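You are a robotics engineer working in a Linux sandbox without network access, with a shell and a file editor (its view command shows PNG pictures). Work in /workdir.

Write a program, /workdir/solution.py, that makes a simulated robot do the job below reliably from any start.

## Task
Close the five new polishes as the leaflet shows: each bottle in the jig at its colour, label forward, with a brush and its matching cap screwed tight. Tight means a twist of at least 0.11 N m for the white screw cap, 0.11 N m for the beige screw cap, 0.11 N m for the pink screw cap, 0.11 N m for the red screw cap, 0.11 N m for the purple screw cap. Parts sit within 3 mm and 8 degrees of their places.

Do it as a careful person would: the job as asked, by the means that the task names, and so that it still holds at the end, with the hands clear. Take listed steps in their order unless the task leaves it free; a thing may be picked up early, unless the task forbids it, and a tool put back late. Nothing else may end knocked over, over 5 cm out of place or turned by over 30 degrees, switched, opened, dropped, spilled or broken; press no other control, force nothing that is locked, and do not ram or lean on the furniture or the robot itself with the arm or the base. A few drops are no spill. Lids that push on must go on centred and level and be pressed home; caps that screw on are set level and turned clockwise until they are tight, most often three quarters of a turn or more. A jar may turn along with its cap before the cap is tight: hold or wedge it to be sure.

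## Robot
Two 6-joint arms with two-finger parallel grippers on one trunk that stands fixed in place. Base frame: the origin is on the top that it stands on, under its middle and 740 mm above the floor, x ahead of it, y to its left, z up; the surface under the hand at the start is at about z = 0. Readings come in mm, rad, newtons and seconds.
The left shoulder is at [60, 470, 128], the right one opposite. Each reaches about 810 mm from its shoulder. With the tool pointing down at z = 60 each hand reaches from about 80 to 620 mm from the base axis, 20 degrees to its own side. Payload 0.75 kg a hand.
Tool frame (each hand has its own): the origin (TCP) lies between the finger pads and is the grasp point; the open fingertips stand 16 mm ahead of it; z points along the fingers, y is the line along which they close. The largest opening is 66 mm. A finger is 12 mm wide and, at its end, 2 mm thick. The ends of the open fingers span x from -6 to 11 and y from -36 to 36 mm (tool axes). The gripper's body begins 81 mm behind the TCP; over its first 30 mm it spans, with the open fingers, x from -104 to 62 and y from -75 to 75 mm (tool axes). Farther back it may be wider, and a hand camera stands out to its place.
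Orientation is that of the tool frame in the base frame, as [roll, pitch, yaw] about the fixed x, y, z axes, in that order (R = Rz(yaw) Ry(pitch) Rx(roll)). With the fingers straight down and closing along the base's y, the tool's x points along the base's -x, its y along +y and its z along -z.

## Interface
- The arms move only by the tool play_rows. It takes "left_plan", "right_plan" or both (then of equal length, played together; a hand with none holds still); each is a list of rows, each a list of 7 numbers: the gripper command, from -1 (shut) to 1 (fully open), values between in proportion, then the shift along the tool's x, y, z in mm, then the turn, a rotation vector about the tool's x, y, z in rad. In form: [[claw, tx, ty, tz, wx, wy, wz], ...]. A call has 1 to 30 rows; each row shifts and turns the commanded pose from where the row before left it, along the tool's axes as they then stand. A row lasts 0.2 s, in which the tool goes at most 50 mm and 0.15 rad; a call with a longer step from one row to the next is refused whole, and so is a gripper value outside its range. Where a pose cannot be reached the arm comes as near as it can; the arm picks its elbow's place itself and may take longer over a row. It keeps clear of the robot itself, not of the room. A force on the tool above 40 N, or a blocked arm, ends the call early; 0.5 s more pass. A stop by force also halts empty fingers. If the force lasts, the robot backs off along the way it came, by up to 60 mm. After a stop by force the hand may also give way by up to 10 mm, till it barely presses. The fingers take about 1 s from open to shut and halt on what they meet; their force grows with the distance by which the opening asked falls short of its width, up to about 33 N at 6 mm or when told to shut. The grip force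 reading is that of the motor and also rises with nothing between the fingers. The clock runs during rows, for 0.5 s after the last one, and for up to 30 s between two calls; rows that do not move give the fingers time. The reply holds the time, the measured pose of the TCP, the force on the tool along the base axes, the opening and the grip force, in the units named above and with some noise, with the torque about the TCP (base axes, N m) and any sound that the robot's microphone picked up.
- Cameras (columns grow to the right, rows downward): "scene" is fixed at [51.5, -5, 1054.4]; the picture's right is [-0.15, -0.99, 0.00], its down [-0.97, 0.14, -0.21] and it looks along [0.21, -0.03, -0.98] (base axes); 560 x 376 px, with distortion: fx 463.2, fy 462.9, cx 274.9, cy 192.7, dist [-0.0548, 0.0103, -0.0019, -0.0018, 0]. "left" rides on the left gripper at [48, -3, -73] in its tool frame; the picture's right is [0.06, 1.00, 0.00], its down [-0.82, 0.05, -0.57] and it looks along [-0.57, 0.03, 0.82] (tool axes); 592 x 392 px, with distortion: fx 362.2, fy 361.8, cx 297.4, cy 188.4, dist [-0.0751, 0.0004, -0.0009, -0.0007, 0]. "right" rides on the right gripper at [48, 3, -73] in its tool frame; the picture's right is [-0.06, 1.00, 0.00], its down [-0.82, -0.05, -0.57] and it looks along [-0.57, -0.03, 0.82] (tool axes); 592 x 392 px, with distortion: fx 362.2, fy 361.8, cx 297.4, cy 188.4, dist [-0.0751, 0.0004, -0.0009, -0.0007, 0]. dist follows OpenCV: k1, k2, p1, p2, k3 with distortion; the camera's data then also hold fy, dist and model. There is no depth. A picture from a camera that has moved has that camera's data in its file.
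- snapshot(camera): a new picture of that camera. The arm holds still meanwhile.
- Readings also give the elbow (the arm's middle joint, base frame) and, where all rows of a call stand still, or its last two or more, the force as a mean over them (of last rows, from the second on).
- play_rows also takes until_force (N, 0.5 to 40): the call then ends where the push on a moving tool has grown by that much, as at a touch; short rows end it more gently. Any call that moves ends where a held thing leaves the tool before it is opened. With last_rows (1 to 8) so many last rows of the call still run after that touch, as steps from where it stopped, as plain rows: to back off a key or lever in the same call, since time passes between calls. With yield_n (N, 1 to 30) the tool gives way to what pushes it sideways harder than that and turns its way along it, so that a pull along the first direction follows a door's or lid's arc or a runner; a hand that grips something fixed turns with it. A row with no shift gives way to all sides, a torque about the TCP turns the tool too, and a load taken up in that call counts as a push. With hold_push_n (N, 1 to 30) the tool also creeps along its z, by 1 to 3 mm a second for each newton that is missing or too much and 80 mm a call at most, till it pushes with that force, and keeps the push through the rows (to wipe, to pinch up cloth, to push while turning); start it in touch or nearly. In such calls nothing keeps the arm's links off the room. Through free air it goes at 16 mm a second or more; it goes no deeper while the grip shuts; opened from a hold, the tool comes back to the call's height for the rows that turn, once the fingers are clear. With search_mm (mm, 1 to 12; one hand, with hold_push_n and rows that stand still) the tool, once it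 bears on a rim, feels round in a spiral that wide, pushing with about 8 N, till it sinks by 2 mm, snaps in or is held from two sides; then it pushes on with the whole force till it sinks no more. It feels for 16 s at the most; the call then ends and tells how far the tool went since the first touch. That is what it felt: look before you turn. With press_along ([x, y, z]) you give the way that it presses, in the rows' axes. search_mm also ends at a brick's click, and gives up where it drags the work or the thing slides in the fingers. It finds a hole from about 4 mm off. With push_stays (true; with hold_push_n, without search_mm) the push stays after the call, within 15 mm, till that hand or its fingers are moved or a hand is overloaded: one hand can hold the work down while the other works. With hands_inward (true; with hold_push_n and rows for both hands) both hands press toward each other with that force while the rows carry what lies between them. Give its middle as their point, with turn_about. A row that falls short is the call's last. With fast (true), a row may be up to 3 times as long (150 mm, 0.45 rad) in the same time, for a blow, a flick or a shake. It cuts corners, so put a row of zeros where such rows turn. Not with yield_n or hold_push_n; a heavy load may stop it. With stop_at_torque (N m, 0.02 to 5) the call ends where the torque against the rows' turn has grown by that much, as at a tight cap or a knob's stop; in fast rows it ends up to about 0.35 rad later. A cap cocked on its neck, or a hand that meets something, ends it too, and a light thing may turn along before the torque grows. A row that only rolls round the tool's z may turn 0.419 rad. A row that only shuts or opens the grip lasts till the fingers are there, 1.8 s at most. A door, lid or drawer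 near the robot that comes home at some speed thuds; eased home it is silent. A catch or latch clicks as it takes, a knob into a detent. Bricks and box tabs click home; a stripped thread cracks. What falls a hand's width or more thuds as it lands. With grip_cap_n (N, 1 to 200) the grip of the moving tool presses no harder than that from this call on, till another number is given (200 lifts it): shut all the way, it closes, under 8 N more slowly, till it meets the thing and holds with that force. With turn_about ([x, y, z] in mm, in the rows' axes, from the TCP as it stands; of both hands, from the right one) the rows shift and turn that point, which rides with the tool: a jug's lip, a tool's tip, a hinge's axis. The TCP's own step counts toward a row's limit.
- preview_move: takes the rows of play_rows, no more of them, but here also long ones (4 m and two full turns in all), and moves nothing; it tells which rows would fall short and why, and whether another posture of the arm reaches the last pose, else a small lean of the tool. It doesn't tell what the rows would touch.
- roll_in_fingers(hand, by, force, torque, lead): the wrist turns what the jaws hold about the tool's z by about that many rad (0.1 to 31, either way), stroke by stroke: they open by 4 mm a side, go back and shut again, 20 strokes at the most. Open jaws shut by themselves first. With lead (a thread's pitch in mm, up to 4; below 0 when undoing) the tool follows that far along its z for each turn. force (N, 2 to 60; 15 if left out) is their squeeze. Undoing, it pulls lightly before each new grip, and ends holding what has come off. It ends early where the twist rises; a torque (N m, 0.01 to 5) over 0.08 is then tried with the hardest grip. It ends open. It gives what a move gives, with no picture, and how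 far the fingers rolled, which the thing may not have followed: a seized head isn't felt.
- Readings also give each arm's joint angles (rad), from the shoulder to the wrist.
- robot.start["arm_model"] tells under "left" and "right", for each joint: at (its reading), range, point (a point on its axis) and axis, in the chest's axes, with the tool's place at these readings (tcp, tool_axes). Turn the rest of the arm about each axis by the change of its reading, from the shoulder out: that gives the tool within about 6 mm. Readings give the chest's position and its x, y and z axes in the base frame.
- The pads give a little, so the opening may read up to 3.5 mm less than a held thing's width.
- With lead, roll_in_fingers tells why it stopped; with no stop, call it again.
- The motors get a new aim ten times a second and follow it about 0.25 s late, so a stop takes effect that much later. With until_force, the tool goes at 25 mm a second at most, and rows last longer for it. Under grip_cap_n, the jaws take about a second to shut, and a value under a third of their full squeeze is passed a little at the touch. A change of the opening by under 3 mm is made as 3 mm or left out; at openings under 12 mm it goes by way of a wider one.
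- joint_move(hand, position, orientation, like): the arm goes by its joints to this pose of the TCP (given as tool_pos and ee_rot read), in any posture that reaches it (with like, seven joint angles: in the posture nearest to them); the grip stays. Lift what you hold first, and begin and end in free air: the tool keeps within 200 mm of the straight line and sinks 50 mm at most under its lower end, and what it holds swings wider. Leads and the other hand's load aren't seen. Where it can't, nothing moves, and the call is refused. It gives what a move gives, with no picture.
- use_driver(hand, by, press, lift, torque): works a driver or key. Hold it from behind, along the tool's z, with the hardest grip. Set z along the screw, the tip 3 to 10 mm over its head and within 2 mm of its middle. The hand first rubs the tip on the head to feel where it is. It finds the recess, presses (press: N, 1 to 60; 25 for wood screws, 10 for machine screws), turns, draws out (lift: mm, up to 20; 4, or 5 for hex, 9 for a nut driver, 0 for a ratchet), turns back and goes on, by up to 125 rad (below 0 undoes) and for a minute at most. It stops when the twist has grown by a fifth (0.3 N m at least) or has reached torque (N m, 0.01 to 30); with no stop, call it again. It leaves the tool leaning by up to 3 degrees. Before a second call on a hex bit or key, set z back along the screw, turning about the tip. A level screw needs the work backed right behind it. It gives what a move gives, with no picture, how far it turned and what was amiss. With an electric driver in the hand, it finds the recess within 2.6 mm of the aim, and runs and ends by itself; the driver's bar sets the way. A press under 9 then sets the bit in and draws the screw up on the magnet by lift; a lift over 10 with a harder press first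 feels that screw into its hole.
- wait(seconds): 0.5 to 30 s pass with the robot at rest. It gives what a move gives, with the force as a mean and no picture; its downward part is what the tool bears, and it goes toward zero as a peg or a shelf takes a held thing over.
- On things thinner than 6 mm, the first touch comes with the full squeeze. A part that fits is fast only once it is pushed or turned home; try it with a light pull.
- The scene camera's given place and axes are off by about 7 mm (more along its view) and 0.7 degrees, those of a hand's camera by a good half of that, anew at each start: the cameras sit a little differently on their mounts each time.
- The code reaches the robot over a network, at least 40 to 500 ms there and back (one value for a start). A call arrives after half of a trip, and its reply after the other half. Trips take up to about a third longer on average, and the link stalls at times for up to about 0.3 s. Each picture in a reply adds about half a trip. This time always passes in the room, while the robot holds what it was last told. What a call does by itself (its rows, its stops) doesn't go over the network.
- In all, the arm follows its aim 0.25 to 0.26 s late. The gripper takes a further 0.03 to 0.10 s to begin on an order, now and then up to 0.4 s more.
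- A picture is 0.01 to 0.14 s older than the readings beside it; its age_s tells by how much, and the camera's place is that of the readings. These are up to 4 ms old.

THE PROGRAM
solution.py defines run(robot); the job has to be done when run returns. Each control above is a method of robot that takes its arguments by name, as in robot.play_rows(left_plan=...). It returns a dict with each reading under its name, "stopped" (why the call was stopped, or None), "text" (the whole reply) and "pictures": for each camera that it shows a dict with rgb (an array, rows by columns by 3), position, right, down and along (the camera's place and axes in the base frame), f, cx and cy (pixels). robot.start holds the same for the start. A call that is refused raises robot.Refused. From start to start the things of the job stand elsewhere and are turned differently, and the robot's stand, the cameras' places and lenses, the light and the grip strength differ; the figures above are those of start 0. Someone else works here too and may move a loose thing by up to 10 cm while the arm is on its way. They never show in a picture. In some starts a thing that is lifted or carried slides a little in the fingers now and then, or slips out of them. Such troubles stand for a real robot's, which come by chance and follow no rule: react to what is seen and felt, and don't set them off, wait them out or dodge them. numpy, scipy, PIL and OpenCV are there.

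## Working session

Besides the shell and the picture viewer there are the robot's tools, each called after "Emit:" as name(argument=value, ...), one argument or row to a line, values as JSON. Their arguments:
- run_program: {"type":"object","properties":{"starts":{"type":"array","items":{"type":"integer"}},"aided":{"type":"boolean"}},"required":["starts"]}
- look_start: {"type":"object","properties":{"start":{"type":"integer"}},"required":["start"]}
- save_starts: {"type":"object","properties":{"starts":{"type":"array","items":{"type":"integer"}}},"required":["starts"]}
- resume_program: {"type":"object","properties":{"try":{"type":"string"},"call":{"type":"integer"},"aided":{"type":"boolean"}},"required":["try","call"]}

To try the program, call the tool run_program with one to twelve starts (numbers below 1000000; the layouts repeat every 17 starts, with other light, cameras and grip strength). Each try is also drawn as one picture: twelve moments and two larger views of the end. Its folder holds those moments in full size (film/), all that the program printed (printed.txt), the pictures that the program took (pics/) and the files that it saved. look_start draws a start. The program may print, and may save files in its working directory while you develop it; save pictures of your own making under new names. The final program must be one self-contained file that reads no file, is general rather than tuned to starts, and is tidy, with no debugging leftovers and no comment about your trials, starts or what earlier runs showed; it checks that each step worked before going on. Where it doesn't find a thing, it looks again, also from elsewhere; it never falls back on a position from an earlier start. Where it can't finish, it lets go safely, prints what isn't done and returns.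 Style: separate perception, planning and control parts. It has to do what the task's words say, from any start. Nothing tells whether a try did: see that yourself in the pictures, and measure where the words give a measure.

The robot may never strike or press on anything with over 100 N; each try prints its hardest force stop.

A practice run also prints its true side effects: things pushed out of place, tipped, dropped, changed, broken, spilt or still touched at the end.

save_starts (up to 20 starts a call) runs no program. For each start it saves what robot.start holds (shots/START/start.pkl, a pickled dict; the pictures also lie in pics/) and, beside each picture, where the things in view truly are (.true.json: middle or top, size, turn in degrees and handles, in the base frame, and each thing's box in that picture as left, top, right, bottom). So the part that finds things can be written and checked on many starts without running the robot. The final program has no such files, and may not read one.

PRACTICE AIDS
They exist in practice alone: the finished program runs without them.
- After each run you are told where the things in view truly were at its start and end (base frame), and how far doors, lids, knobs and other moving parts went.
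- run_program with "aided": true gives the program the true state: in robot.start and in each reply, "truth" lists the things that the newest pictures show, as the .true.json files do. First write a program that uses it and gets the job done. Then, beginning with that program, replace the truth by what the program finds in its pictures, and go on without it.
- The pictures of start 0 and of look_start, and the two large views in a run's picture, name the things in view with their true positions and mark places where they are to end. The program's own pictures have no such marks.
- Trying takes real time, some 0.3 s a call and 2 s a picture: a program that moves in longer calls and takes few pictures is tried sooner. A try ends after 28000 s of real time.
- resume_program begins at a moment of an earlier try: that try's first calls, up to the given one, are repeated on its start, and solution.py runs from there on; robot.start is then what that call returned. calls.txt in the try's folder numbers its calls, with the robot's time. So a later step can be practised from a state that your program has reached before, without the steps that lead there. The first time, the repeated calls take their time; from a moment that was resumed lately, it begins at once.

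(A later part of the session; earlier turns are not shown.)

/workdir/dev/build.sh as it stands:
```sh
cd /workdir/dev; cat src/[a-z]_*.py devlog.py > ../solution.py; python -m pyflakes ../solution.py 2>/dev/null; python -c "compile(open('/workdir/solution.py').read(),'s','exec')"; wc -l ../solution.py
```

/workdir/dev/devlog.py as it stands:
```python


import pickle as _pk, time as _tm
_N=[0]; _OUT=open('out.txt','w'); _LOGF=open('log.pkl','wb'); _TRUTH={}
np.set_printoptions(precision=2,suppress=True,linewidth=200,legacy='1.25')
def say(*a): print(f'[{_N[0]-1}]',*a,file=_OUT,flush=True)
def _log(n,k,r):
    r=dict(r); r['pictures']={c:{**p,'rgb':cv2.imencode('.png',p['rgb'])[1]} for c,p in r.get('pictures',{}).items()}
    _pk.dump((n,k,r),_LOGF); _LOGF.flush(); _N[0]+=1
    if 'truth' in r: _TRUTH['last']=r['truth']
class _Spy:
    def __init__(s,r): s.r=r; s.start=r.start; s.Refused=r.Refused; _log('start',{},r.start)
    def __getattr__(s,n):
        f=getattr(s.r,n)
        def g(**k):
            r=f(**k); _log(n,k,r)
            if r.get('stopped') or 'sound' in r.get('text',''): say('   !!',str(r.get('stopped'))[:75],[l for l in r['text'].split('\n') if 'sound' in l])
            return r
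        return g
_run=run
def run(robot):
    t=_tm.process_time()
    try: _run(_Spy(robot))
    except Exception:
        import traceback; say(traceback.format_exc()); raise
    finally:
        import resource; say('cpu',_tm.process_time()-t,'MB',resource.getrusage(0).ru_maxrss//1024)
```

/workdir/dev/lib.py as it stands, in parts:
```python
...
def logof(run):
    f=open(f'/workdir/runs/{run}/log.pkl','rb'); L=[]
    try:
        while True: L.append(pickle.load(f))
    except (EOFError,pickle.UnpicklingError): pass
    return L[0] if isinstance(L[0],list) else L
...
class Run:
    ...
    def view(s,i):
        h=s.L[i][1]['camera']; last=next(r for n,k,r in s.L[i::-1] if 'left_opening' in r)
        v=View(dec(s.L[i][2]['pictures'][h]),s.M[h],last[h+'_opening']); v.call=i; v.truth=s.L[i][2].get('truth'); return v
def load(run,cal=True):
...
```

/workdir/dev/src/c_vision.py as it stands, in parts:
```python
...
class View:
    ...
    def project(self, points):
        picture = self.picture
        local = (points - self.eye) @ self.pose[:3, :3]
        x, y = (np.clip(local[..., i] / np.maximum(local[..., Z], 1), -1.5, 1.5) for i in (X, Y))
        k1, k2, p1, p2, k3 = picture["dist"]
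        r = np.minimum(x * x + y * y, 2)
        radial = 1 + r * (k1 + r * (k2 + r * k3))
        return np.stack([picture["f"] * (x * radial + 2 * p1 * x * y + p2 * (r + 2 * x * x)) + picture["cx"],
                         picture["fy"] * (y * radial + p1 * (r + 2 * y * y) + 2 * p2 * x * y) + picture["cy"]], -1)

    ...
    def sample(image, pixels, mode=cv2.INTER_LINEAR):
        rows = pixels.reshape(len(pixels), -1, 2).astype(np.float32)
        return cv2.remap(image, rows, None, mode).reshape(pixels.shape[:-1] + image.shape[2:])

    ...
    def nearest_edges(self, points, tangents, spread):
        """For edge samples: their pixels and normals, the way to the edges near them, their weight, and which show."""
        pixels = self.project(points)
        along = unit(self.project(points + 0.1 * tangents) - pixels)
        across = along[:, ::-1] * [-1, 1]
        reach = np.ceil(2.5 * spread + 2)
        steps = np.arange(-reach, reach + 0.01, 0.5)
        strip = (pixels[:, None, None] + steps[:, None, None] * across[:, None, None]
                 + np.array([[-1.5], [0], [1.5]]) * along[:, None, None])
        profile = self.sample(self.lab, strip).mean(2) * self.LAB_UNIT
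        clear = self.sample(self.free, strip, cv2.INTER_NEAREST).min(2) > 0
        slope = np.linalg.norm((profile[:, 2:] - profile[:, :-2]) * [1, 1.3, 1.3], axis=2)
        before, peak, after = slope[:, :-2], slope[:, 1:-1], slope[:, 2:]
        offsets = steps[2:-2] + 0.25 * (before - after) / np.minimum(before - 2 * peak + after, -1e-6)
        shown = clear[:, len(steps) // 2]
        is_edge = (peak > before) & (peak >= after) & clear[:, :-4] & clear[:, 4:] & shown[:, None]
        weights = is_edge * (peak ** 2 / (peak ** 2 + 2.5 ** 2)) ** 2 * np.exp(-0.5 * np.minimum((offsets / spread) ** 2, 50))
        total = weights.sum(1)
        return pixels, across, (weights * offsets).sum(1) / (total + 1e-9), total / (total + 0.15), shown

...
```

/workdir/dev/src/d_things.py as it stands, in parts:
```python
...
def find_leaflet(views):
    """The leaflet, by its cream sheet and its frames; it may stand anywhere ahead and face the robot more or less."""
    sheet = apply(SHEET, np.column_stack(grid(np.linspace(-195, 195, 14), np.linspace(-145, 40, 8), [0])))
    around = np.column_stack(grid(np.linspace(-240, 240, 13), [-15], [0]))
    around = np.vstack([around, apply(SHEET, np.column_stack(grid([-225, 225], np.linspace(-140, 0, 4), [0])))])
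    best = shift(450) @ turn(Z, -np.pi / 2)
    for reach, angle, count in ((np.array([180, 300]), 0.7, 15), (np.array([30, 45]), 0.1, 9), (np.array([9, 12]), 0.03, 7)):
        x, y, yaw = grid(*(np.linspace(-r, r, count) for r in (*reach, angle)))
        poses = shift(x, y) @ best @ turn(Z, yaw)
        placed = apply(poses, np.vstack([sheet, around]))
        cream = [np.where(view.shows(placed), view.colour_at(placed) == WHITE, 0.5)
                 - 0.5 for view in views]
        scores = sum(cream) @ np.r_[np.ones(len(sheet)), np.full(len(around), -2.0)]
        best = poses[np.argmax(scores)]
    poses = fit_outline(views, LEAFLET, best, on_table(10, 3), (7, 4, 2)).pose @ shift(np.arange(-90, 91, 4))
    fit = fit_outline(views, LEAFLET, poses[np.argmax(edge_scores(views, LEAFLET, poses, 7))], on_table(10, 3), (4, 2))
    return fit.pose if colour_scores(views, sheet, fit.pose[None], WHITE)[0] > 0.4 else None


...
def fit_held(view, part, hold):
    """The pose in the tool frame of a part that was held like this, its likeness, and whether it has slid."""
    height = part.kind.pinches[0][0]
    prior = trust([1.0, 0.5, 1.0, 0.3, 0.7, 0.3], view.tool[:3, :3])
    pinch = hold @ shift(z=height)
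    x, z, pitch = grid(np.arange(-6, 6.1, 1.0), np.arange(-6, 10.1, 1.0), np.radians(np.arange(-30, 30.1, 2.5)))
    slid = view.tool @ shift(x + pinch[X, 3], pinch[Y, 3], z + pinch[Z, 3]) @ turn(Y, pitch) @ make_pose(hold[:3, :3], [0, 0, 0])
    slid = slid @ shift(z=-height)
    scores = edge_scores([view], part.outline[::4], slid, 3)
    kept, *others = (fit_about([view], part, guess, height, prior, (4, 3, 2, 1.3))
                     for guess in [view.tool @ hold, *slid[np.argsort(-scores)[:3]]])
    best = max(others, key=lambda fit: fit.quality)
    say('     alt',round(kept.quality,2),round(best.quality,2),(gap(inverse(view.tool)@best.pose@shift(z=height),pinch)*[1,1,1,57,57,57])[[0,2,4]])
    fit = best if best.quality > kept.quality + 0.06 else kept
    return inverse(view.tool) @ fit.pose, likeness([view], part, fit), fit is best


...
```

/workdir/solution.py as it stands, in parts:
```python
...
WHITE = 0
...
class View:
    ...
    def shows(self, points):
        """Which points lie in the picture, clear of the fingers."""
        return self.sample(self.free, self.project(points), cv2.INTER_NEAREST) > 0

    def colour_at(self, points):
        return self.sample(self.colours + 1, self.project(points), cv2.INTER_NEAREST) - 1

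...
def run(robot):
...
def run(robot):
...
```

```bash
cd /workdir/dev; sed -i 's/kept.quality + 0.06/kept.quality + 0.2/' src/d_things.py; sh build.sh; cat exp2.py >> ../solution.py; python - <<'E'
from lib import *
L=logof('017_start0')
with open('/tmp/short.pkl','wb') as f:
    for e in L[:101]: pickle.dump(e,f)
E
mkdir -p /tmp/x_start0; cd /tmp/x_start0; cat > replay.py <<'E'
import pickle,cv2,sys,resource,time
sys.path.insert(0,'/workdir'); import solution as S
f=open('/tmp/short.pkl','rb')
def nxt():
    n,k,r=pickle.load(f); r['pictures']={c:{**p,'rgb':cv2.imdecode(p['rgb'],1)} for c,p in r['pictures'].items()}; return n,r
class R:
    class Refused(Exception): pass
    start=nxt()[1]
    def __getattr__(s,name):
        def g(**k):
            n,r=nxt(); assert n==name,(n,name); return r
        return g
print('base MB',resource.getrusage(0).ru_maxrss//1024)
try: S.run(R())
except BaseException as e: print(repr(e))
E
python replay.py; grep -v "  jig\|CAL" out.txt | cut -c1-150 | grep "found\|MAP\|cpu\|MOVE"; free -m
```

```text
1833 ../solution.py
base MB 96
EOFError('Ran out of input')
[76]   found white bottle [272.33 272.25  34.87] 0.73
[76]   found white cap [ 170.93 -360.88   11.69] 0.9
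[76]   found beige bottle [344.99 211.27  34.59] 0.75
[76]   found beige cap [ 187.11 -124.11   11.33] 1.07
[76]   found pink bottle [296.77 331.55  34.95] 0.77
[76]   found pink cap [ 358.83 -416.37   11.1 ] 1.06
[76]   found red bottle [320.41 268.92  34.09] 0.71
[76]   found red cap [ 168.83 -216.2    11.  ] 1.08
[76]   found purple bottle [272.84 210.41  34.48] 0.76
[76]   found purple cap [ 286.59 -276.21   18.99] 1.07
[76] MAP jig [300.8   4.5] -89.44835434581594 leaflet [483.05  26.77] rack [ 356.28 -262.88]
[83]   found purple bottle [272.97 210.16  33.02] 0.76
[87] MOVE purple bottle 4 left -20.0 20.0 20.0 True 2.8 [272.8  210.22  34.55]
[100] cpu 61.484757446 MB 393
               total        used        free      shared  buff/cache   available
Mem:            3984         331        3428          13         449        3653
Swap:              0           0           0
```

```bash
cd /workdir/dev; python - <<'E'
def sub(f,a,b):
    s=open('src/'+f).read(); assert s.count(a)==1,(f,a,s.count(a)); open('src/'+f,'w').write(s.replace(a,b))
sub('d_things.py','''        cream = [np.where(view.shows(placed), view.colour_at(placed) == WHITE, 0.5)
                 - 0.5 for view in views]
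        scores = sum(cream) @''','''        cream = sum(view.shows(placed) * ((view.colour_at(placed) == WHITE) - 0.5) for view in views)
        scores = cream @''')
E
sh build.sh; cat exp2.py >> ../solution.py; cd /tmp/x_start0; python -m cProfile -s cumtime replay.py | head -40 | cut -c1-130; tail -1 out.txt
```

```text
1832 ../solution.py
base MB 99
EOFError('Ran out of input')
         15237889 function calls (15219921 primitive calls) in 68.512 seconds

   Ordered by: cumulative time

   ncalls  tottime  percall  cumtime  percall filename:lineno(function)
    514/1    0.007    0.000   68.513   68.513 {built-in method builtins.exec}
        1    0.000    0.000   68.513   68.513 replay.py:1(<module>)
        1    0.000    0.000   67.740   67.740 solution.py:1826(run)
        1    0.000    0.000   67.712   67.712 solution.py:1875(_run)
        1    0.000    0.000   67.712   67.712 solution.py:1797(run)
        1    0.000    0.000   67.710   67.710 solution.py:1783(work)
        1    0.001    0.001   61.310   61.310 solution.py:1386(map_scene)
      392    1.261    0.003   42.619    0.109 solution.py:459(fit_outline)
       69    0.017    0.000   33.326    0.483 solution.py:676(fit_part)
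    14568   10.002    0.001   32.918    0.002 solution.py:392(nearest_edges)
        7    0.001    0.000   31.036    4.434 solution.py:1421(recognise)
       70    0.001    0.000   30.840    0.441 solution.py:1427(<genexpr>)
      299    0.005    0.000   27.154    0.091 solution.py:657(refit)
      299    0.008    0.000   26.323    0.088 solution.py:645(fit_about)
4977/3873    0.004    0.000   25.809    0.007 {built-in method builtins.max}
      345    0.001    0.000   25.803    0.075 solution.py:688(<genexpr>)
   284423   18.464    0.000   18.464    0.000 {method 'reduce' of 'numpy.ufunc' objects}
       36    0.001    0.000   17.130    0.476 solution.py:1356(sight_jig)
       21    0.001    0.000   12.754    0.607 solution.py:1365(calibrate)
       36    0.004    0.000   11.819    0.328 solution.py:513(find_jig)
    17276    0.354    0.000   10.015    0.001 _methods.py:117(_mean)
    16872    0.027    0.000    9.791    0.001 {method 'mean' of 'numpy.ndarray' objects}
      369    0.984    0.003    9.516    0.026 solution.py:427(edge_scores)
        2    0.006    0.003    9.472    4.736 solution.py:557(find_leaflet)
    81895    5.594    0.000    8.777    0.000 solution.py:358(project)
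        1    0.000    0.000    6.399    6.399 solution.py:1764(persist)
        1    0.000    0.000    6.399    6.399 solution.py:1788(<lambda>)
        1    0.000    0.000    6.399    6.399 solution.py:1753(bring)
        1    0.000    0.000    5.727    5.727 solution.py:1524(study)
      206    1.241    0.006    5.688    0.028 solution.py:412(edge_map)
       28    0.004    0.000    5.271    0.188 solution.py:527(calibrate)
       28    0.001    0.000    5.228    0.187 _util.py:684(inner)
       28    0.002    0.000    5.227    0.187 least_squares.py:266(least_squares)
[100] cpu 65.364526875 MB 280
```

```bash
cd /workdir/dev; python - <<'E'
def sub(f,a,b):
    s=open('src/'+f).read(); assert s.count(a)==1,(f,a,s.count(a)); open('src/'+f,'w').write(s.replace(a,b))
def between(f,a,b,new):
    s=open('src/'+f).read(); i=s.index(a); j=s.index(b,i) if b else len(s); open('src/'+f,'w').write(s[:i]+new+s[j:])
between('c_vision.py','        strip = (pixels[:, None, None]','        before, peak, after','''        lines = (pixels[:, None] + steps[:, None] * across[:, None]).astype(np.float32)
        strips = [lines + (side * along[:, None]).astype(np.float32) for side in (-1.5, 0, 1.5)]
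        profile = sum(self.sample(self.lab, strip).astype(np.float32) for strip in strips)
        clear = sum(self.sample(self.free, strip, cv2.INTER_NEAREST) for strip in strips) == 3
        slope = np.sqrt((profile[:, 2:] - profile[:, :-2]) ** 2 @ np.float32([1, 1.7, 1.7])) * self.LAB_UNIT / 3
''')
between('c_vision.py','        x, y = (np.clip(local[..., i]','        k1, k2','''        depth = np.maximum(local[..., Z], 1)
        x, y = (np.clip(local[..., i] / depth, -1.5, 1.5) for i in (X, Y))
''')
E
sh build.sh; cat exp2.py >> ../solution.py; cd /tmp/x_start0; python replay.py; grep "found\|MAP\|cpu\|MOVE" out.txt | cut -c1-120
```

```text
1833 ../solution.py
base MB 96
EOFError('Ran out of input')
[76]   found white bottle [272.34 272.24  34.88] 0.73
[76]   found white cap [ 171.13 -360.93   11.36] 0.9
[76]   found beige bottle [344.99 211.27  34.59] 0.75
[76]   found beige cap [ 187.11 -124.12   11.32] 1.07
[76]   found pink bottle [296.79 331.55  34.94] 0.77
[76]   found pink cap [ 358.84 -416.38   11.09] 1.06
[76]   found red bottle [320.42 268.9   34.07] 0.71
[76]   found red cap [ 168.83 -216.2    10.99] 1.08
[76]   found purple bottle [272.84 210.4   34.48] 0.76
[76]   found purple cap [ 286.6  -276.26   19.01] 1.07
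[76] MAP jig [300.8    4.49] -89.44882320276427 leaflet [483.06  26.77] rack [ 356.28 -262.89]
[83]   found purple bottle [272.99 210.15  32.97] 0.76
[87] MOVE purple bottle 4 left -20.0 20.0 20.0 True 2.8 [272.8  210.21  34.55]
[100] cpu 41.506576471 MB 278
```

Emit:
run_program(
  starts=[1,2,3,4,6,7,9,1000,1002,2001,2002],
  aided=true,
)

```text
start 1: the program ran to its end; ended at 1462 s after 803 calls; force stops 0; side effects: pb cap pink is still touched; picture: runs/018_start1/film.png
truly, at the start (base frame, mm): capping jig middle [300.0, 0.0, 12.0], turned -90.0 degrees; square white bottle middle [273.0, 267.0, 34.0], turned -80.0 degrees; polish brush middle [353.0, -194.0, 38.0], turned -90.0 degrees; square beige bottle middle [355.0, 219.0, 34.0], turned -80.0 degrees; polish brush middle [353.0, -231.0, 38.0], turned -90.0 degrees; square pink bottle middle [262.0, 329.0, 34.0], turned -80.0 degrees; polish brush middle [353.0, -268.0, 38.0], turned -90.0 degrees; square red bottle middle [319.0, 296.0, 34.0], turned 64.0 degrees; polish brush middle [353.0, -305.0, 38.0], turned -90.0 degrees; square purple bottle middle [284.0, 206.0, 34.0], turned -80.0 degrees; polish brush middle [353.0, -342.0, 38.0], turned -90.0 degrees; white screw cap middle [195.0, -306.0, 11.0], turned -176.0 degrees; beige screw cap middle [214.0, -179.0, 16.0], turned 169.0 degrees; pink screw cap middle [187.0, -362.0, 11.0], turned -67.0 degrees; red screw cap middle [276.0, -178.0, 19.0], turned 51.0 degrees; purple screw cap middle [305.0, -232.0, 19.0], turned -74.0 degrees
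truly, at the end (base frame, mm): capping jig middle [300.0, 0.0, 12.0], turned -90.0 degrees; square white bottle middle [306.0, 108.0, 36.0], turned -92.0 degrees; polish brush middle [307.0, -109.0, 46.0], turned 89.0 degrees; square beige bottle middle [306.0, 54.0, 36.0], turned -92.0 degrees; polish brush middle [307.0, -54.0, 46.0], turned 90.0 degrees; square pink bottle middle [307.0, 1.0, 36.0], turned -90.0 degrees; square red bottle middle [306.0, -54.0, 36.0], turned -91.0 degrees; polish brush middle [307.0, 1.0, 46.0], turned 74.0 degrees; square purple bottle middle [307.0, -108.0, 36.0], turned -90.0 degrees; white screw cap middle [306.0, 108.0, 65.0], turned 59.0 degrees; beige screw cap middle [306.0, 54.0, 65.0], turned -95.0 degrees; pink screw cap middle [248.0, -436.0, 206.0], turned 160.0 degrees; red screw cap middle [277.0, -176.0, 19.0], turned 53.0 degrees; purple screw cap middle [307.0, -232.0, 19.0], turned 15.0 degrees; bottle board middle [309.0, 274.0, 4.0], turned -80.0 degrees; cap board middle [309.0, -269.0, 27.0], turned -90.0 degrees
not finished: too many setbacks

start 2: the program ran to its end; ended at 1484 s after 892 calls; force stops 0; side effects: none; picture: runs/018_start2/film.png
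truly, at the start (base frame, mm): capping jig middle [250.0, 50.0, 12.0], turned -90.0 degrees; square white bottle middle [232.0, 323.0, 34.0], turned -92.0 degrees; polish brush middle [303.0, -144.0, 38.0], turned -90.0 degrees; square beige bottle middle [302.0, 259.0, 34.0], turned -92.0 degrees; polish brush middle [303.0, -181.0, 38.0], turned -90.0 degrees; square pink bottle middle [238.0, 367.0, 34.0], turned 98.0 degrees; polish brush middle [303.0, -218.0, 38.0], turned -90.0 degrees; square red bottle middle [304.0, 321.0, 34.0], turned -92.0 degrees; polish brush middle [303.0, -255.0, 38.0], turned -90.0 degrees; square purple bottle middle [230.0, 262.0, 34.0], turned -92.0 degrees; polish brush middle [303.0, -292.0, 38.0], turned -90.0 degrees; white screw cap middle [195.0, -240.0, 19.0], turned -80.0 degrees; beige screw cap middle [124.0, -99.0, 11.0], turned 166.0 degrees; pink screw cap middle [195.0, -386.0, 11.0], turned -122.0 degrees; red screw cap middle [180.0, -173.0, 19.0], turned -135.0 degrees; purple screw cap middle [272.0, -224.0, 19.0], turned -86.0 degrees
truly, at the end (base frame, mm): capping jig middle [250.0, 50.0, 12.0], turned -90.0 degrees; square white bottle middle [256.0, 158.0, 36.0], turned -92.0 degrees; square beige bottle middle [256.0, 104.0, 36.0], turned -92.0 degrees; polish brush middle [256.0, 50.0, 45.0], turned 107.0 degrees; square pink bottle middle [255.0, 50.0, 36.0], turned -90.0 degrees; polish brush middle [256.0, -4.0, 45.0], turned 93.0 degrees; square red bottle middle [255.0, -4.0, 36.0], turned -90.0 degrees; polish brush middle [301.0, -257.0, 38.0], turned -90.0 degrees; square purple bottle middle [231.0, 246.0, 34.0], turned -99.0 degrees; white screw cap middle [256.0, 158.0, 65.0], turned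 -164.0 degrees; beige screw cap middle [256.0, 104.0, 65.0], turned -110.0 degrees; pink screw cap middle [255.0, 50.0, 65.0], turned -63.0 degrees; red screw cap middle [255.0, -4.0, 65.0], turned 131.0 degrees; purple screw cap middle [271.0, -226.0, 19.0], turned 0.0 degrees; bottle board middle [268.0, 322.0, 4.0], turned -92.0 degrees; cap board middle [258.0, -220.0, 27.0], turned -90.0 degrees

start 3: the program ran to its end; ended at 1409 s after 871 calls; force stops 0; side effects: none; picture: runs/018_start3/film.png
truly, at the start (base frame, mm): capping jig middle [250.0, 50.0, 12.0], turned -90.0 degrees; square white bottle middle [227.0, 316.0, 34.0], turned -91.0 degrees; polish brush middle [303.0, -144.0, 38.0], turned -90.0 degrees; square beige bottle middle [293.0, 265.0, 34.0], turned -101.0 degrees; polish brush middle [303.0, -181.0, 38.0], turned -90.0 degrees; square pink bottle middle [228.0, 378.0, 34.0], turned -91.0 degrees; polish brush middle [303.0, -218.0, 38.0], turned -90.0 degrees; square red bottle middle [299.0, 315.0, 34.0], turned -91.0 degrees; polish brush middle [303.0, -255.0, 38.0], turned -90.0 degrees; square purple bottle middle [226.0, 254.0, 34.0], turned -91.0 degrees; polish brush middle [303.0, -292.0, 38.0], turned -90.0 degrees; white screw cap middle [191.0, -243.0, 19.0], turned 75.0 degrees; beige screw cap middle [233.0, -127.0, 19.0], turned 147.0 degrees; pink screw cap middle [202.0, -389.0, 11.0], turned -124.0 degrees; red screw cap middle [86.0, -78.0, 11.0], turned -39.0 degrees; purple screw cap middle [220.0, -200.0, 19.0], turned -121.0 degrees
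truly, at the end (base frame, mm): capping jig middle [250.0, 50.0, 12.0], turned -90.0 degrees; square white bottle middle [256.0, 159.0, 36.0], turned -90.0 degrees; polish brush middle [256.0, -58.0, 45.0], turned 87.0 degrees; square beige bottle middle [256.0, 104.0, 36.0], turned -92.0 degrees; square pink bottle middle [256.0, 50.0, 36.0], turned -92.0 degrees; square red bottle middle [256.0, -5.0, 36.0], turned -90.0 degrees; square purple bottle middle [256.0, -58.0, 36.0], turned -92.0 degrees; white screw cap middle [256.0, 159.0, 65.0], turned 177.0 degrees; beige screw cap middle [256.0, 104.0, 65.0], turned 133.0 degrees; pink screw cap middle [256.0, 50.0, 65.0], turned 175.0 degrees; red screw cap middle [256.0, -5.0, 65.0], turned 20.0 degrees; purple screw cap middle [256.0, -58.0, 65.0], turned 177.0 degrees; bottle board middle [263.0, 316.0, 4.0], turned -91.0 degrees; cap board middle [259.0, -219.0, 27.0], turned -90.0 degrees; swatch display leaflet middle [359.0, -840.0, 153.0], turned -90.0 degrees; polish batch leaflet middle [488.0, 101.0, 133.0], turned -95.0 degrees

start 4: the program ran to its end; ended at 1200 s after 626 calls; force stops 0; side effects: pb cap white is still touched; picture: runs/018_start4/film.png
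truly, at the start (base frame, mm): capping jig middle [217.0, 18.0, 12.0], turned 9.0 degrees; square white bottle middle [227.0, 304.0, 34.0], turned 82.0 degrees; polish brush middle [303.0, -144.0, 38.0], turned -90.0 degrees; square beige bottle middle [306.0, 281.0, 34.0], turned -60.0 degrees; polish brush middle [303.0, -181.0, 38.0], turned -90.0 degrees; square pink bottle middle [268.0, 367.0, 34.0], turned -83.0 degrees; polish brush middle [303.0, -218.0, 38.0], turned -90.0 degrees; square red bottle middle [289.0, 326.0, 34.0], turned -86.0 degrees; polish brush middle [303.0, -255.0, 38.0], turned -90.0 degrees; square purple bottle middle [222.0, 258.0, 34.0], turned -86.0 degrees; polish brush middle [303.0, -292.0, 38.0], turned -90.0 degrees; white screw cap middle [37.0, -104.0, 11.0], turned 177.0 degrees; beige screw cap middle [216.0, -133.0, 19.0], turned -53.0 degrees; pink screw cap middle [180.0, -305.0, 19.0], turned 49.0 degrees; red screw cap middle [73.0, -130.0, 11.0], turned 176.0 degrees; purple screw cap middle [240.0, -218.0, 24.0], turned -90.0 degrees
truly, at the end (base frame, mm): capping jig middle [217.0, 18.0, 12.0], turned 9.0 degrees; square white bottle middle [110.0, 7.0, 36.0], turned 9.0 degrees; square beige bottle middle [336.0, 197.0, 14.0], turned 110.0 degrees; square pink bottle middle [216.0, 24.0, 36.0], turned 7.0 degrees; square red bottle middle [269.0, 33.0, 36.0], turned 7.0 degrees; square purple bottle middle [323.0, 42.0, 36.0], turned 7.0 degrees; white screw cap middle [241.0, -432.0, 208.0], turned 37.0 degrees; beige screw cap middle [217.0, -136.0, 19.0], turned -55.0 degrees; pink screw cap middle [216.0, 24.0, 65.0], turned 126.0 degrees; red screw cap middle [269.0, 33.0, 65.0], turned 48.0 degrees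; purple screw cap middle [323.0, 42.0, 65.0], turned 76.0 degrees; bottle board middle [253.0, 323.0, 4.0], turned -86.0 degrees; cap board middle [259.0, -219.0, 27.0], turned -90.0 degrees; swatch display leaflet middle [359.0, -840.0, 153.0], turned -90.0 degrees
not finished: too many setbacks

start 6: the program ran to its end; ended at 1764 s after 997 calls; force stops 0; side effects: none; picture: runs/018_start6/film.png
truly, at the start (base frame, mm): capping jig middle [300.0, 100.0, 12.0], turned -90.0 degrees; square white bottle middle [262.0, 368.0, 34.0], turned -89.0 degrees; polish brush middle [353.0, -94.0, 38.0], turned -90.0 degrees; square beige bottle middle [316.0, 324.0, 34.0], turned 88.0 degrees; polish brush middle [353.0, -131.0, 38.0], turned -90.0 degrees; square pink bottle middle [278.0, 415.0, 34.0], turned -10.0 degrees; polish brush middle [353.0, -168.0, 38.0], turned -90.0 degrees; square red bottle middle [334.0, 368.0, 34.0], turned -89.0 degrees; polish brush middle [353.0, -205.0, 38.0], turned -90.0 degrees; square purple bottle middle [263.0, 306.0, 34.0], turned -89.0 degrees; polish brush middle [353.0, -242.0, 38.0], turned -90.0 degrees; white screw cap middle [278.0, -319.0, 11.0], turned -40.0 degrees; beige screw cap middle [102.0, 1.0, 11.0], turned 133.0 degrees; pink screw cap middle [129.0, -242.0, 11.0], turned 114.0 degrees; red screw cap middle [236.0, -127.0, 19.0], turned 134.0 degrees; purple screw cap middle [265.0, -193.0, 19.0], turned 20.0 degrees
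truly, at the end (base frame, mm): capping jig middle [300.0, 100.0, 12.0], turned -90.0 degrees; square white bottle middle [306.0, 208.0, 36.0], turned -92.0 degrees; square beige bottle middle [306.0, 154.0, 36.0], turned -92.0 degrees; square pink bottle middle [306.0, 100.0, 36.0], turned -92.0 degrees; polish brush middle [306.0, -7.0, 45.0], turned 83.0 degrees; square red bottle middle [306.0, 46.0, 36.0], turned -92.0 degrees; square purple bottle middle [306.0, -8.0, 36.0], turned -92.0 degrees; white screw cap middle [306.0, 208.0, 65.0], turned -12.0 degrees; beige screw cap middle [306.0, 154.0, 65.0], turned -19.0 degrees; pink screw cap middle [306.0, 100.0, 65.0], turned -156.0 degrees; red screw cap middle [306.0, 46.0, 65.0], turned 160.0 degrees; purple screw cap middle [306.0, -8.0, 65.0], turned -112.0 degrees; bottle board middle [298.0, 368.0, 4.0], turned -89.0 degrees; cap board middle [310.0, -168.0, 27.0], turned -90.0 degrees; swatch display leaflet middle [409.0, -790.0, 153.0], turned -90.0 degrees

start 7: the program ran to its end; ended at 1679 s after 944 calls; force stops 0; side effects: none; picture: runs/018_start7/film.png
truly, at the start (base frame, mm): capping jig middle [250.0, 100.0, 12.0], turned -90.0 degrees; square white bottle middle [224.0, 368.0, 34.0], turned -90.0 degrees; polish brush middle [303.0, -94.0, 38.0], turned -90.0 degrees; square beige bottle middle [296.0, 306.0, 34.0], turned -90.0 degrees; polish brush middle [303.0, -131.0, 38.0], turned -90.0 degrees; square pink bottle middle [248.0, 425.0, 34.0], turned 169.0 degrees; polish brush middle [303.0, -168.0, 38.0], turned -90.0 degrees; square red bottle middle [296.0, 368.0, 34.0], turned -90.0 degrees; polish brush middle [303.0, -205.0, 38.0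], turned -90.0 degrees; square purple bottle middle [241.0, 317.0, 34.0], turned 115.0 degrees; polish brush middle [303.0, -242.0, 38.0], turned -90.0 degrees; white screw cap middle [150.0, -199.0, 11.0], turned 173.0 degrees; beige screw cap middle [150.0, -49.0, 11.0], turned -162.0 degrees; pink screw cap middle [92.0, -268.0, 11.0], turned -154.0 degrees; red screw cap middle [49.0, -63.0, 11.0], turned -130.0 degrees; purple screw cap middle [259.0, -114.0, 19.0], turned 169.0 degrees
truly, at the end (base frame, mm): capping jig middle [250.0, 100.0, 12.0], turned -90.0 degrees; square white bottle middle [256.0, 208.0, 36.0], turned -92.0 degrees; square beige bottle middle [256.0, 154.0, 36.0], turned -92.0 degrees; square pink bottle middle [256.0, 100.0, 36.0], turned -92.0 degrees; square red bottle middle [256.0, 46.0, 36.0], turned -92.0 degrees; square purple bottle middle [256.0, -8.0, 36.0], turned -92.0 degrees; white screw cap middle [256.0, 208.0, 65.0], turned -14.0 degrees; beige screw cap middle [256.0, 154.0, 65.0], turned 167.0 degrees; pink screw cap middle [256.0, 100.0, 65.0], turned 144.0 degrees; red screw cap middle [256.0, 46.0, 65.0], turned 171.0 degrees; purple screw cap middle [256.0, -8.0, 65.0], turned 144.0 degrees; bottle board middle [260.0, 368.0, 4.0], turned -90.0 degrees; cap board middle [260.0, -168.0, 27.0], turned -90.0 degrees; swatch display leaflet middle [359.0, -790.0, 153.0], turned -90.0 degrees

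start 9: the program ran to its end; ended at 1232 s after 745 calls; force stops 0; side effects: none; picture: runs/018_start9/film.png
truly, at the start (base frame, mm): capping jig middle [324.0, -8.0, 12.0], turned 116.0 degrees; square white bottle middle [274.0, 268.0, 34.0], turned -90.0 degrees; polish brush middle [353.0, -194.0, 38.0], turned -90.0 degrees; square beige bottle middle [346.0, 206.0, 34.0], turned -90.0 degrees; polish brush middle [353.0, -231.0, 38.0], turned -90.0 degrees; square pink bottle middle [274.0, 330.0, 34.0], turned -90.0 degrees; polish brush middle [353.0, -268.0, 38.0], turned -90.0 degrees; square red bottle middle [343.0, 286.0, 34.0], turned -141.0 degrees; polish brush middle [353.0, -305.0, 38.0], turned -90.0 degrees; square purple bottle middle [274.0, 206.0, 34.0], turned -90.0 degrees; polish brush middle [353.0, -342.0, 38.0], turned -90.0 degrees; white screw cap middle [180.0, -401.0, 11.0], turned -141.0 degrees; beige screw cap middle [130.0, -178.0, 11.0], turned -83.0 degrees; pink screw cap middle [314.0, -422.0, 11.0], turned 93.0 degrees; red screw cap middle [211.0, -246.0, 15.0], turned 148.0 degrees; purple screw cap middle [267.0, -287.0, 19.0], turned 15.0 degrees
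truly, at the end (base frame, mm): capping jig middle [324.0, -8.0, 12.0], turned 116.0 degrees; square white bottle middle [365.0, -109.0, 36.0], turned 116.0 degrees; polish brush middle [365.0, -109.0, 46.0], turned -66.0 degrees; square beige bottle middle [342.0, -60.0, 36.0], turned 113.0 degrees; square pink bottle middle [319.0, -11.0, 36.0], turned 113.0 degrees; square red bottle middle [296.0, 38.0, 36.0], turned 113.0 degrees; square purple bottle middle [273.0, 87.0, 36.0], turned 113.0 degrees; white screw cap middle [180.0, -401.0, 11.0], turned -141.0 degrees; beige screw cap middle [342.0, -60.0, 65.0], turned 110.0 degrees; pink screw cap middle [319.0, -11.0, 65.0], turned 144.0 degrees; red screw cap middle [296.0, 38.0, 65.0], turned 179.0 degrees; purple screw cap middle [273.0, 87.0, 65.0], turned 154.0 degrees; cap board middle [309.0, -268.0, 27.0], turned -90.0 degrees; bottle board middle [310.0, 268.0, 4.0], turned -90.0 degrees

start 1000: the program ran to its end; ended at 780 s after 419 calls; force stops 0; side effects: none; picture: runs/018_start1000/film.png
truly, at the start (base frame, mm): capping jig middle [200.0, 0.0, 12.0], turned -90.0 degrees; square white bottle middle [179.0, 251.0, 34.0], turned -176.0 degrees; polish brush middle [222.0, -194.0, 38.0], turned -97.0 degrees; square beige bottle middle [246.0, 206.0, 34.0], turned -90.0 degrees; polish brush middle [217.0, -231.0, 38.0], turned -97.0 degrees; square pink bottle middle [174.0, 330.0, 34.0], turned -90.0 degrees; polish brush middle [213.0, -267.0, 38.0], turned -97.0 degrees; square red bottle middle [246.0, 268.0, 34.0], turned -90.0 degrees; polish brush middle [208.0, -304.0, 38.0], turned -97.0 degrees; square purple bottle middle [174.0, 206.0,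 34.0], turned -90.0 degrees; polish brush middle [203.0, -341.0, 38.0], turned -97.0 degrees; white screw cap middle [290.0, -405.0, 11.0], turned -48.0 degrees; beige screw cap middle [160.0, -184.0, 24.0], turned -97.0 degrees; pink screw cap middle [216.0, -422.0, 11.0], turned 51.0 degrees; red screw cap middle [124.0, -216.0, 24.0], turned -97.0 degrees; purple screw cap middle [165.0, -319.0, 19.0], turned -118.0 degrees
truly, at the end (base frame, mm): capping jig middle [200.0, 0.0, 12.0], turned -90.0 degrees; square white bottle middle [182.0, 243.0, 34.0], turned -165.0 degrees; square beige bottle middle [247.0, 205.0, 34.0], turned -89.0 degrees; square pink bottle middle [218.0, 220.0, 34.0], turned -92.0 degrees; square red bottle middle [266.0, 47.0, 26.0], turned -89.0 degrees; polish brush middle [309.0, -44.0, 4.0], turned -100.0 degrees; square purple bottle middle [172.0, 205.0, 34.0], turned -88.0 degrees; polish brush middle [285.0, -85.0, 4.0], turned -23.0 degrees; red screw cap middle [65.0, -7.0, 11.0], turned -66.0 degrees; purple screw cap middle [167.0, -321.0, 19.0], turned -28.0 degrees; cap board middle [170.0, -262.0, 27.0], turned -97.0 degrees; bottle board middle [210.0, 268.0, 4.0], turned -90.0 degrees; polish batch leaflet middle [432.0, 5.0, 133.0], turned -86.0 degrees

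start 1002: the program ran to its end; ended at 896 s after 482 calls; force stops 0; side effects: none; picture: runs/018_start1002/film.png
truly, at the start (base frame, mm): capping jig middle [224.0, 70.0, 12.0], turned -70.0 degrees; square white bottle middle [224.0, 318.0, 34.0], turned -90.0 degrees; polish brush middle [303.0, -144.0, 38.0], turned -90.0 degrees; square beige bottle middle [296.0, 256.0, 34.0], turned -90.0 degrees; polish brush middle [303.0, -181.0, 38.0], turned -90.0 degrees; square pink bottle middle [224.0, 380.0, 34.0], turned -90.0 degrees; polish brush middle [303.0, -218.0, 38.0], turned -90.0 degrees; square red bottle middle [296.0, 318.0, 34.0], turned -90.0 degrees; polish brush middle [303.0, -255.0, 38.0], turned -90.0 degrees; square purple bottle middle [224.0, 256.0, 34.0], turned -90.0 degrees; polish brush middle [303.0, -292.0, 38.0], turned -90.0 degrees; white screw cap middle [195.0, -272.0, 19.0], turned 134.0 degrees; beige screw cap middle [290.0, -83.0, 11.0], turned -13.0 degrees; pink screw cap middle [135.0, -323.0, 11.0], turned -35.0 degrees; red screw cap middle [99.0, -102.0, 11.0], turned 131.0 degrees; purple screw cap middle [270.0, -220.0, 19.0], turned 109.0 degrees
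truly, at the end (base frame, mm): capping jig middle [224.0, 70.0, 12.0], turned -70.0 degrees; square white bottle middle [225.0, 287.0, 34.0], turned -86.0 degrees; square beige bottle middle [296.0, 256.0, 34.0], turned -86.0 degrees; polish brush middle [246.0, -111.0, 8.0], turned 160.0 degrees; square pink bottle middle [267.0, 195.0, 26.0], turned -78.0 degrees; square red bottle middle [305.0, 290.0, 34.0], turned -89.0 degrees; square purple bottle middle [344.0, 68.0, 14.0], turned -54.0 degrees; polish brush middle [254.0, 122.0, 4.0], turned -143.0 degrees; white screw cap middle [185.0, -264.0, 19.0], turned 45.0 degrees; beige screw cap middle [129.0, -1.0, 11.0], turned -70.0 degrees; pink screw cap middle [194.0, -183.0, 19.0], turned -61.0 degrees; red screw cap middle [175.0, -54.0, 11.0], turned 148.0 degrees; purple screw cap middle [269.0, -222.0, 19.0], turned 19.0 degrees; cap board middle [259.0, -220.0, 27.0], turned -90.0 degrees; bottle board middle [260.0, 318.0, 4.0], turned -90.0 degrees; polish batch leaflet middle [479.0, 80.0, 133.0], turned -90.0 degrees

start 2001: the program ran to its end; ended at 972 s after 509 calls; force stops 0; side effects: pb cap white on the floor; picture: runs/018_start2001/film.png
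truly, at the start (base frame, mm): capping jig middle [277.0, 39.0, 12.0], turned 19.0 degrees; square white bottle middle [284.0, 304.0, 34.0], turned 82.0 degrees; polish brush middle [353.0, -144.0, 38.0], turned -90.0 degrees; square beige bottle middle [346.0, 265.0, 34.0], turned -84.0 degrees; polish brush middle [353.0, -181.0, 38.0], turned -90.0 degrees; square pink bottle middle [287.0, 381.0, 34.0], turned -114.0 degrees; polish brush middle [353.0, -218.0, 38.0], turned -90.0 degrees; square red bottle middle [340.0, 327.0, 34.0], turned -84.0 degrees; polish brush middle [353.0, -255.0, 38.0], turned -90.0 degrees; square purple bottle middle [275.0, 257.0, 34.0], turned -84.0 degrees; polish brush middle [353.0, -292.0, 38.0], turned -90.0 degrees; white screw cap middle [236.0, -239.0, 19.0], turned -134.0 degrees; beige screw cap middle [196.0, -67.0, 11.0], turned 139.0 degrees; pink screw cap middle [150.0, -324.0, 11.0], turned -8.0 degrees; red screw cap middle [193.0, -151.0, 11.0], turned 168.0 degrees; purple screw cap middle [319.0, -213.0, 19.0], turned 49.0 degrees
truly, at the end (base frame, mm): capping jig middle [277.0, 39.0, 12.0], turned 19.0 degrees; square white bottle middle [173.0, 9.0, 36.0], turned 19.0 degrees; polish brush middle [478.0, -91.0, 4.0], turned -179.0 degrees; square beige bottle middle [224.0, 28.0, 36.0], turned 19.0 degrees; polish brush middle [353.0, -182.0, 38.0], turned -90.0 degrees; square pink bottle middle [275.0, 45.0, 36.0], turned 19.0 degrees; polish brush middle [233.0, -207.0, 12.0], turned 168.0 degrees; square red bottle middle [326.0, 62.0, 36.0], turned 19.0 degrees; polish brush middle [329.0, -154.0, 12.0], turned -171.0 degrees; square purple bottle middle [378.0, 80.0, 36.0], turned 19.0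 degrees; polish brush middle [352.0, -293.0, 38.0], turned -82.0 degrees; white screw cap middle [-125.0, -325.0, -729.0], turned 179.0 degrees; beige screw cap middle [264.0, -62.0, 11.0], turned -47.0 degrees; pink screw cap middle [296.0, 194.0, 11.0], turned 122.0 degrees; red screw cap middle [135.0, -56.0, 11.0], turned -166.0 degrees; purple screw cap middle [320.0, -216.0, 19.0], turned -41.0 degrees

start 2002: the program crashed; ended at 917 s after 499 calls; force stops 0; side effects: pb cap pink is still touched; picture: runs/018_start2002/film.png
truly, at the start (base frame, mm): capping jig middle [275.0, 51.0, 12.0], turned 83.0 degrees; square white bottle middle [247.0, 307.0, 34.0], turned 149.0 degrees; polish brush middle [303.0, -144.0, 38.0], turned -90.0 degrees; square beige bottle middle [296.0, 256.0, 34.0], turned -90.0 degrees; polish brush middle [303.0, -181.0, 38.0], turned -90.0 degrees; square pink bottle middle [224.0, 380.0, 34.0], turned -90.0 degrees; polish brush middle [303.0, -218.0, 38.0], turned -90.0 degrees; square red bottle middle [296.0, 318.0, 34.0], turned -90.0 degrees; polish brush middle [303.0, -255.0, 38.0], turned -90.0 degrees; square purple bottle middle [224.0, 256.0, 34.0], turned -90.0 degrees; polish brush middle [303.0, -292.0, 38.0], turned -90.0 degrees; white screw cap middle [186.0, -284.0, 19.0], turned 42.0 degrees; beige screw cap middle [148.0, -220.0, 11.0], turned -118.0 degrees; pink screw cap middle [133.0, -339.0, 11.0], turned 55.0 degrees; red screw cap middle [221.0, -137.0, 19.0], turned -7.0 degrees; purple screw cap middle [240.0, -218.0, 24.0], turned -90.0 degrees
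truly, at the end (base frame, mm): capping jig middle [275.0, 51.0, 12.0], turned 83.0 degrees; square white bottle middle [257.0, -55.0, 36.0], turned 83.0 degrees; polish brush middle [324.0, 98.0, 4.0], turned -169.0 degrees; square beige bottle middle [263.0, -2.0, 36.0], turned 83.0 degrees; polish brush middle [389.0, 129.0, 4.0], turned 90.0 degrees; square pink bottle middle [269.0, 51.0, 36.0], turned 83.0 degrees; polish brush middle [225.0, -248.0, 12.0], turned -46.0 degrees; square red bottle middle [276.0, 106.0, 36.0], turned 84.0 degrees; polish brush middle [269.0, -88.0, 4.0], turned -111.0 degrees; square purple bottle middle [282.0, 159.0, 36.0], turned 83.0 degrees; polish brush middle [223.0, -180.0, 12.0], turned -42.0 degrees; white screw cap middle [252.0, -105.0, 11.0], turned 97.0 degrees; beige screw cap middle [99.0, -326.0, 11.0], turned -92.0 degrees; pink screw cap middle [133.0, -345.0, 40.0], turned -123.0 degrees; red screw cap middle [196.0, -128.0, 19.0], turned 158.0 degrees; purple screw cap middle [238.0, -220.0, 24.0], turned -90.0 degrees
Traceback (most recent call last):
  File "solution.py", line 1829, in run
    try: _run(_Spy(robot))
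         ~~~~^^^^^^^^^^^^^
  File "solution.py", line 1877, in _run
    if _START>=1000: _drops(robot,_START>=2000)
                     ~~~~~~^^^^^^^^^^^^^^^^^^^^
  File "solution.py", line 1854, in _drops
    n=int(rng.integers(1,len(path)+1))
                         ~~~^^^^^^
TypeError: object of type 'NoneType' has no len()
```

```bash
cd /workdir/runs; for s in 1 2 3 4 6 7 9; do echo "== $s"; grep "SETBACK\|SKIP\|SLID\|!! \|cpu\|no route\|GIVE" 018_start$s/out.txt | grep -v "torque grew" | cut -c1-130; done
```

```text
== 1
[511] SETBACK the white cap does not go in
[514]   SLID
[581] SETBACK something was moved near the beige cap
[738] SETBACK the pink cap does not go in
[756] SETBACK the pink cap does not go in
[778] SETBACK the pink cap does not go in
[801] SETBACK the pink cap does not go in
[802] SKIP
[802] GIVE UP too many setbacks
[803] cpu 97.670458605 MB 333
== 2
[94] SETBACK the purple bottle could not be made out
[114] SETBACK the purple bottle could not be made out
[136] SETBACK the purple bottle could not be made out
[155] SETBACK the purple bottle could not be made out
[176] SETBACK the purple bottle could not be made out
[176] SKIP
[509] SETBACK the white cap does not go in
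[530] SETBACK the white cap does not go in
[550] SETBACK the white cap does not go in
[557]   SLID
[647] SETBACK the beige cap does not go in
[665] SETBACK the beige cap does not go in
[752] SETBACK the pink cap does not go in
[768] SETBACK the pink cap does not go in
[892] cpu 117.84734649100001 MB 388
== 3
[569] SETBACK the beige cap does not go in
[664] SETBACK the pink cap does not go in
[871] cpu 92.535615643 MB 335
== 4
[189] SETBACK the beige bottle could not be made out
[190] SETBACK the beige bottle could not be made out
[190] SETBACK the beige bottle could not be made out
[190] SETBACK the beige bottle could not be made out
[190] SETBACK the beige bottle could not be made out
[190] SKIP
[601] SETBACK something was moved near the white cap
[623]    no route right [ -29.76 -130.28   49.75] [174.33 122.52  67.45]
[623] SETBACK there is no free way for the white cap
[624]    no route right [ -30.4  -130.45  124.22] [174.33 122.52  67.45]
[624] SETBACK there is no free way for the white cap
[625]    no route right [ -29.6  -130.36  126.42] [174.33 122.52  67.45]
[625] SETBACK there is no free way for the white cap
[625]    no route right [ -29.6  -130.36  126.42] [174.33 122.52  67.45]
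[625] SETBACK there is no free way for the white cap
[625] SKIP
[625] GIVE UP too many setbacks
[626] cpu 97.012506444 MB 331
== 6
[113] SETBACK the purple bottle does not go in
[282] SETBACK the white bottle does not go in
[297] SETBACK the white bottle does not go in
[522] SETBACK something was moved near the white cap
[943] SETBACK the purple cap does not go in
[997] cpu 114.619954444 MB 333
== 7
[182] SETBACK the pink bottle does not go in
[695] SETBACK the pink cap does not go in
[706]   SLID
[830] SETBACK something was moved near the purple cap
[944] cpu 110.758299042 MB 332
== 9
[735] SETBACK the right arm was stopped: out of reach
[737] SETBACK the right arm was stopped: out of reach
[739] SETBACK the right arm was stopped: out of reach
[741] SETBACK the right arm was stopped: out of reach
[743] SETBACK the right arm was stopped: out of reach
[744] SKIP
[745] cpu 111.85572567099999 MB 337
```

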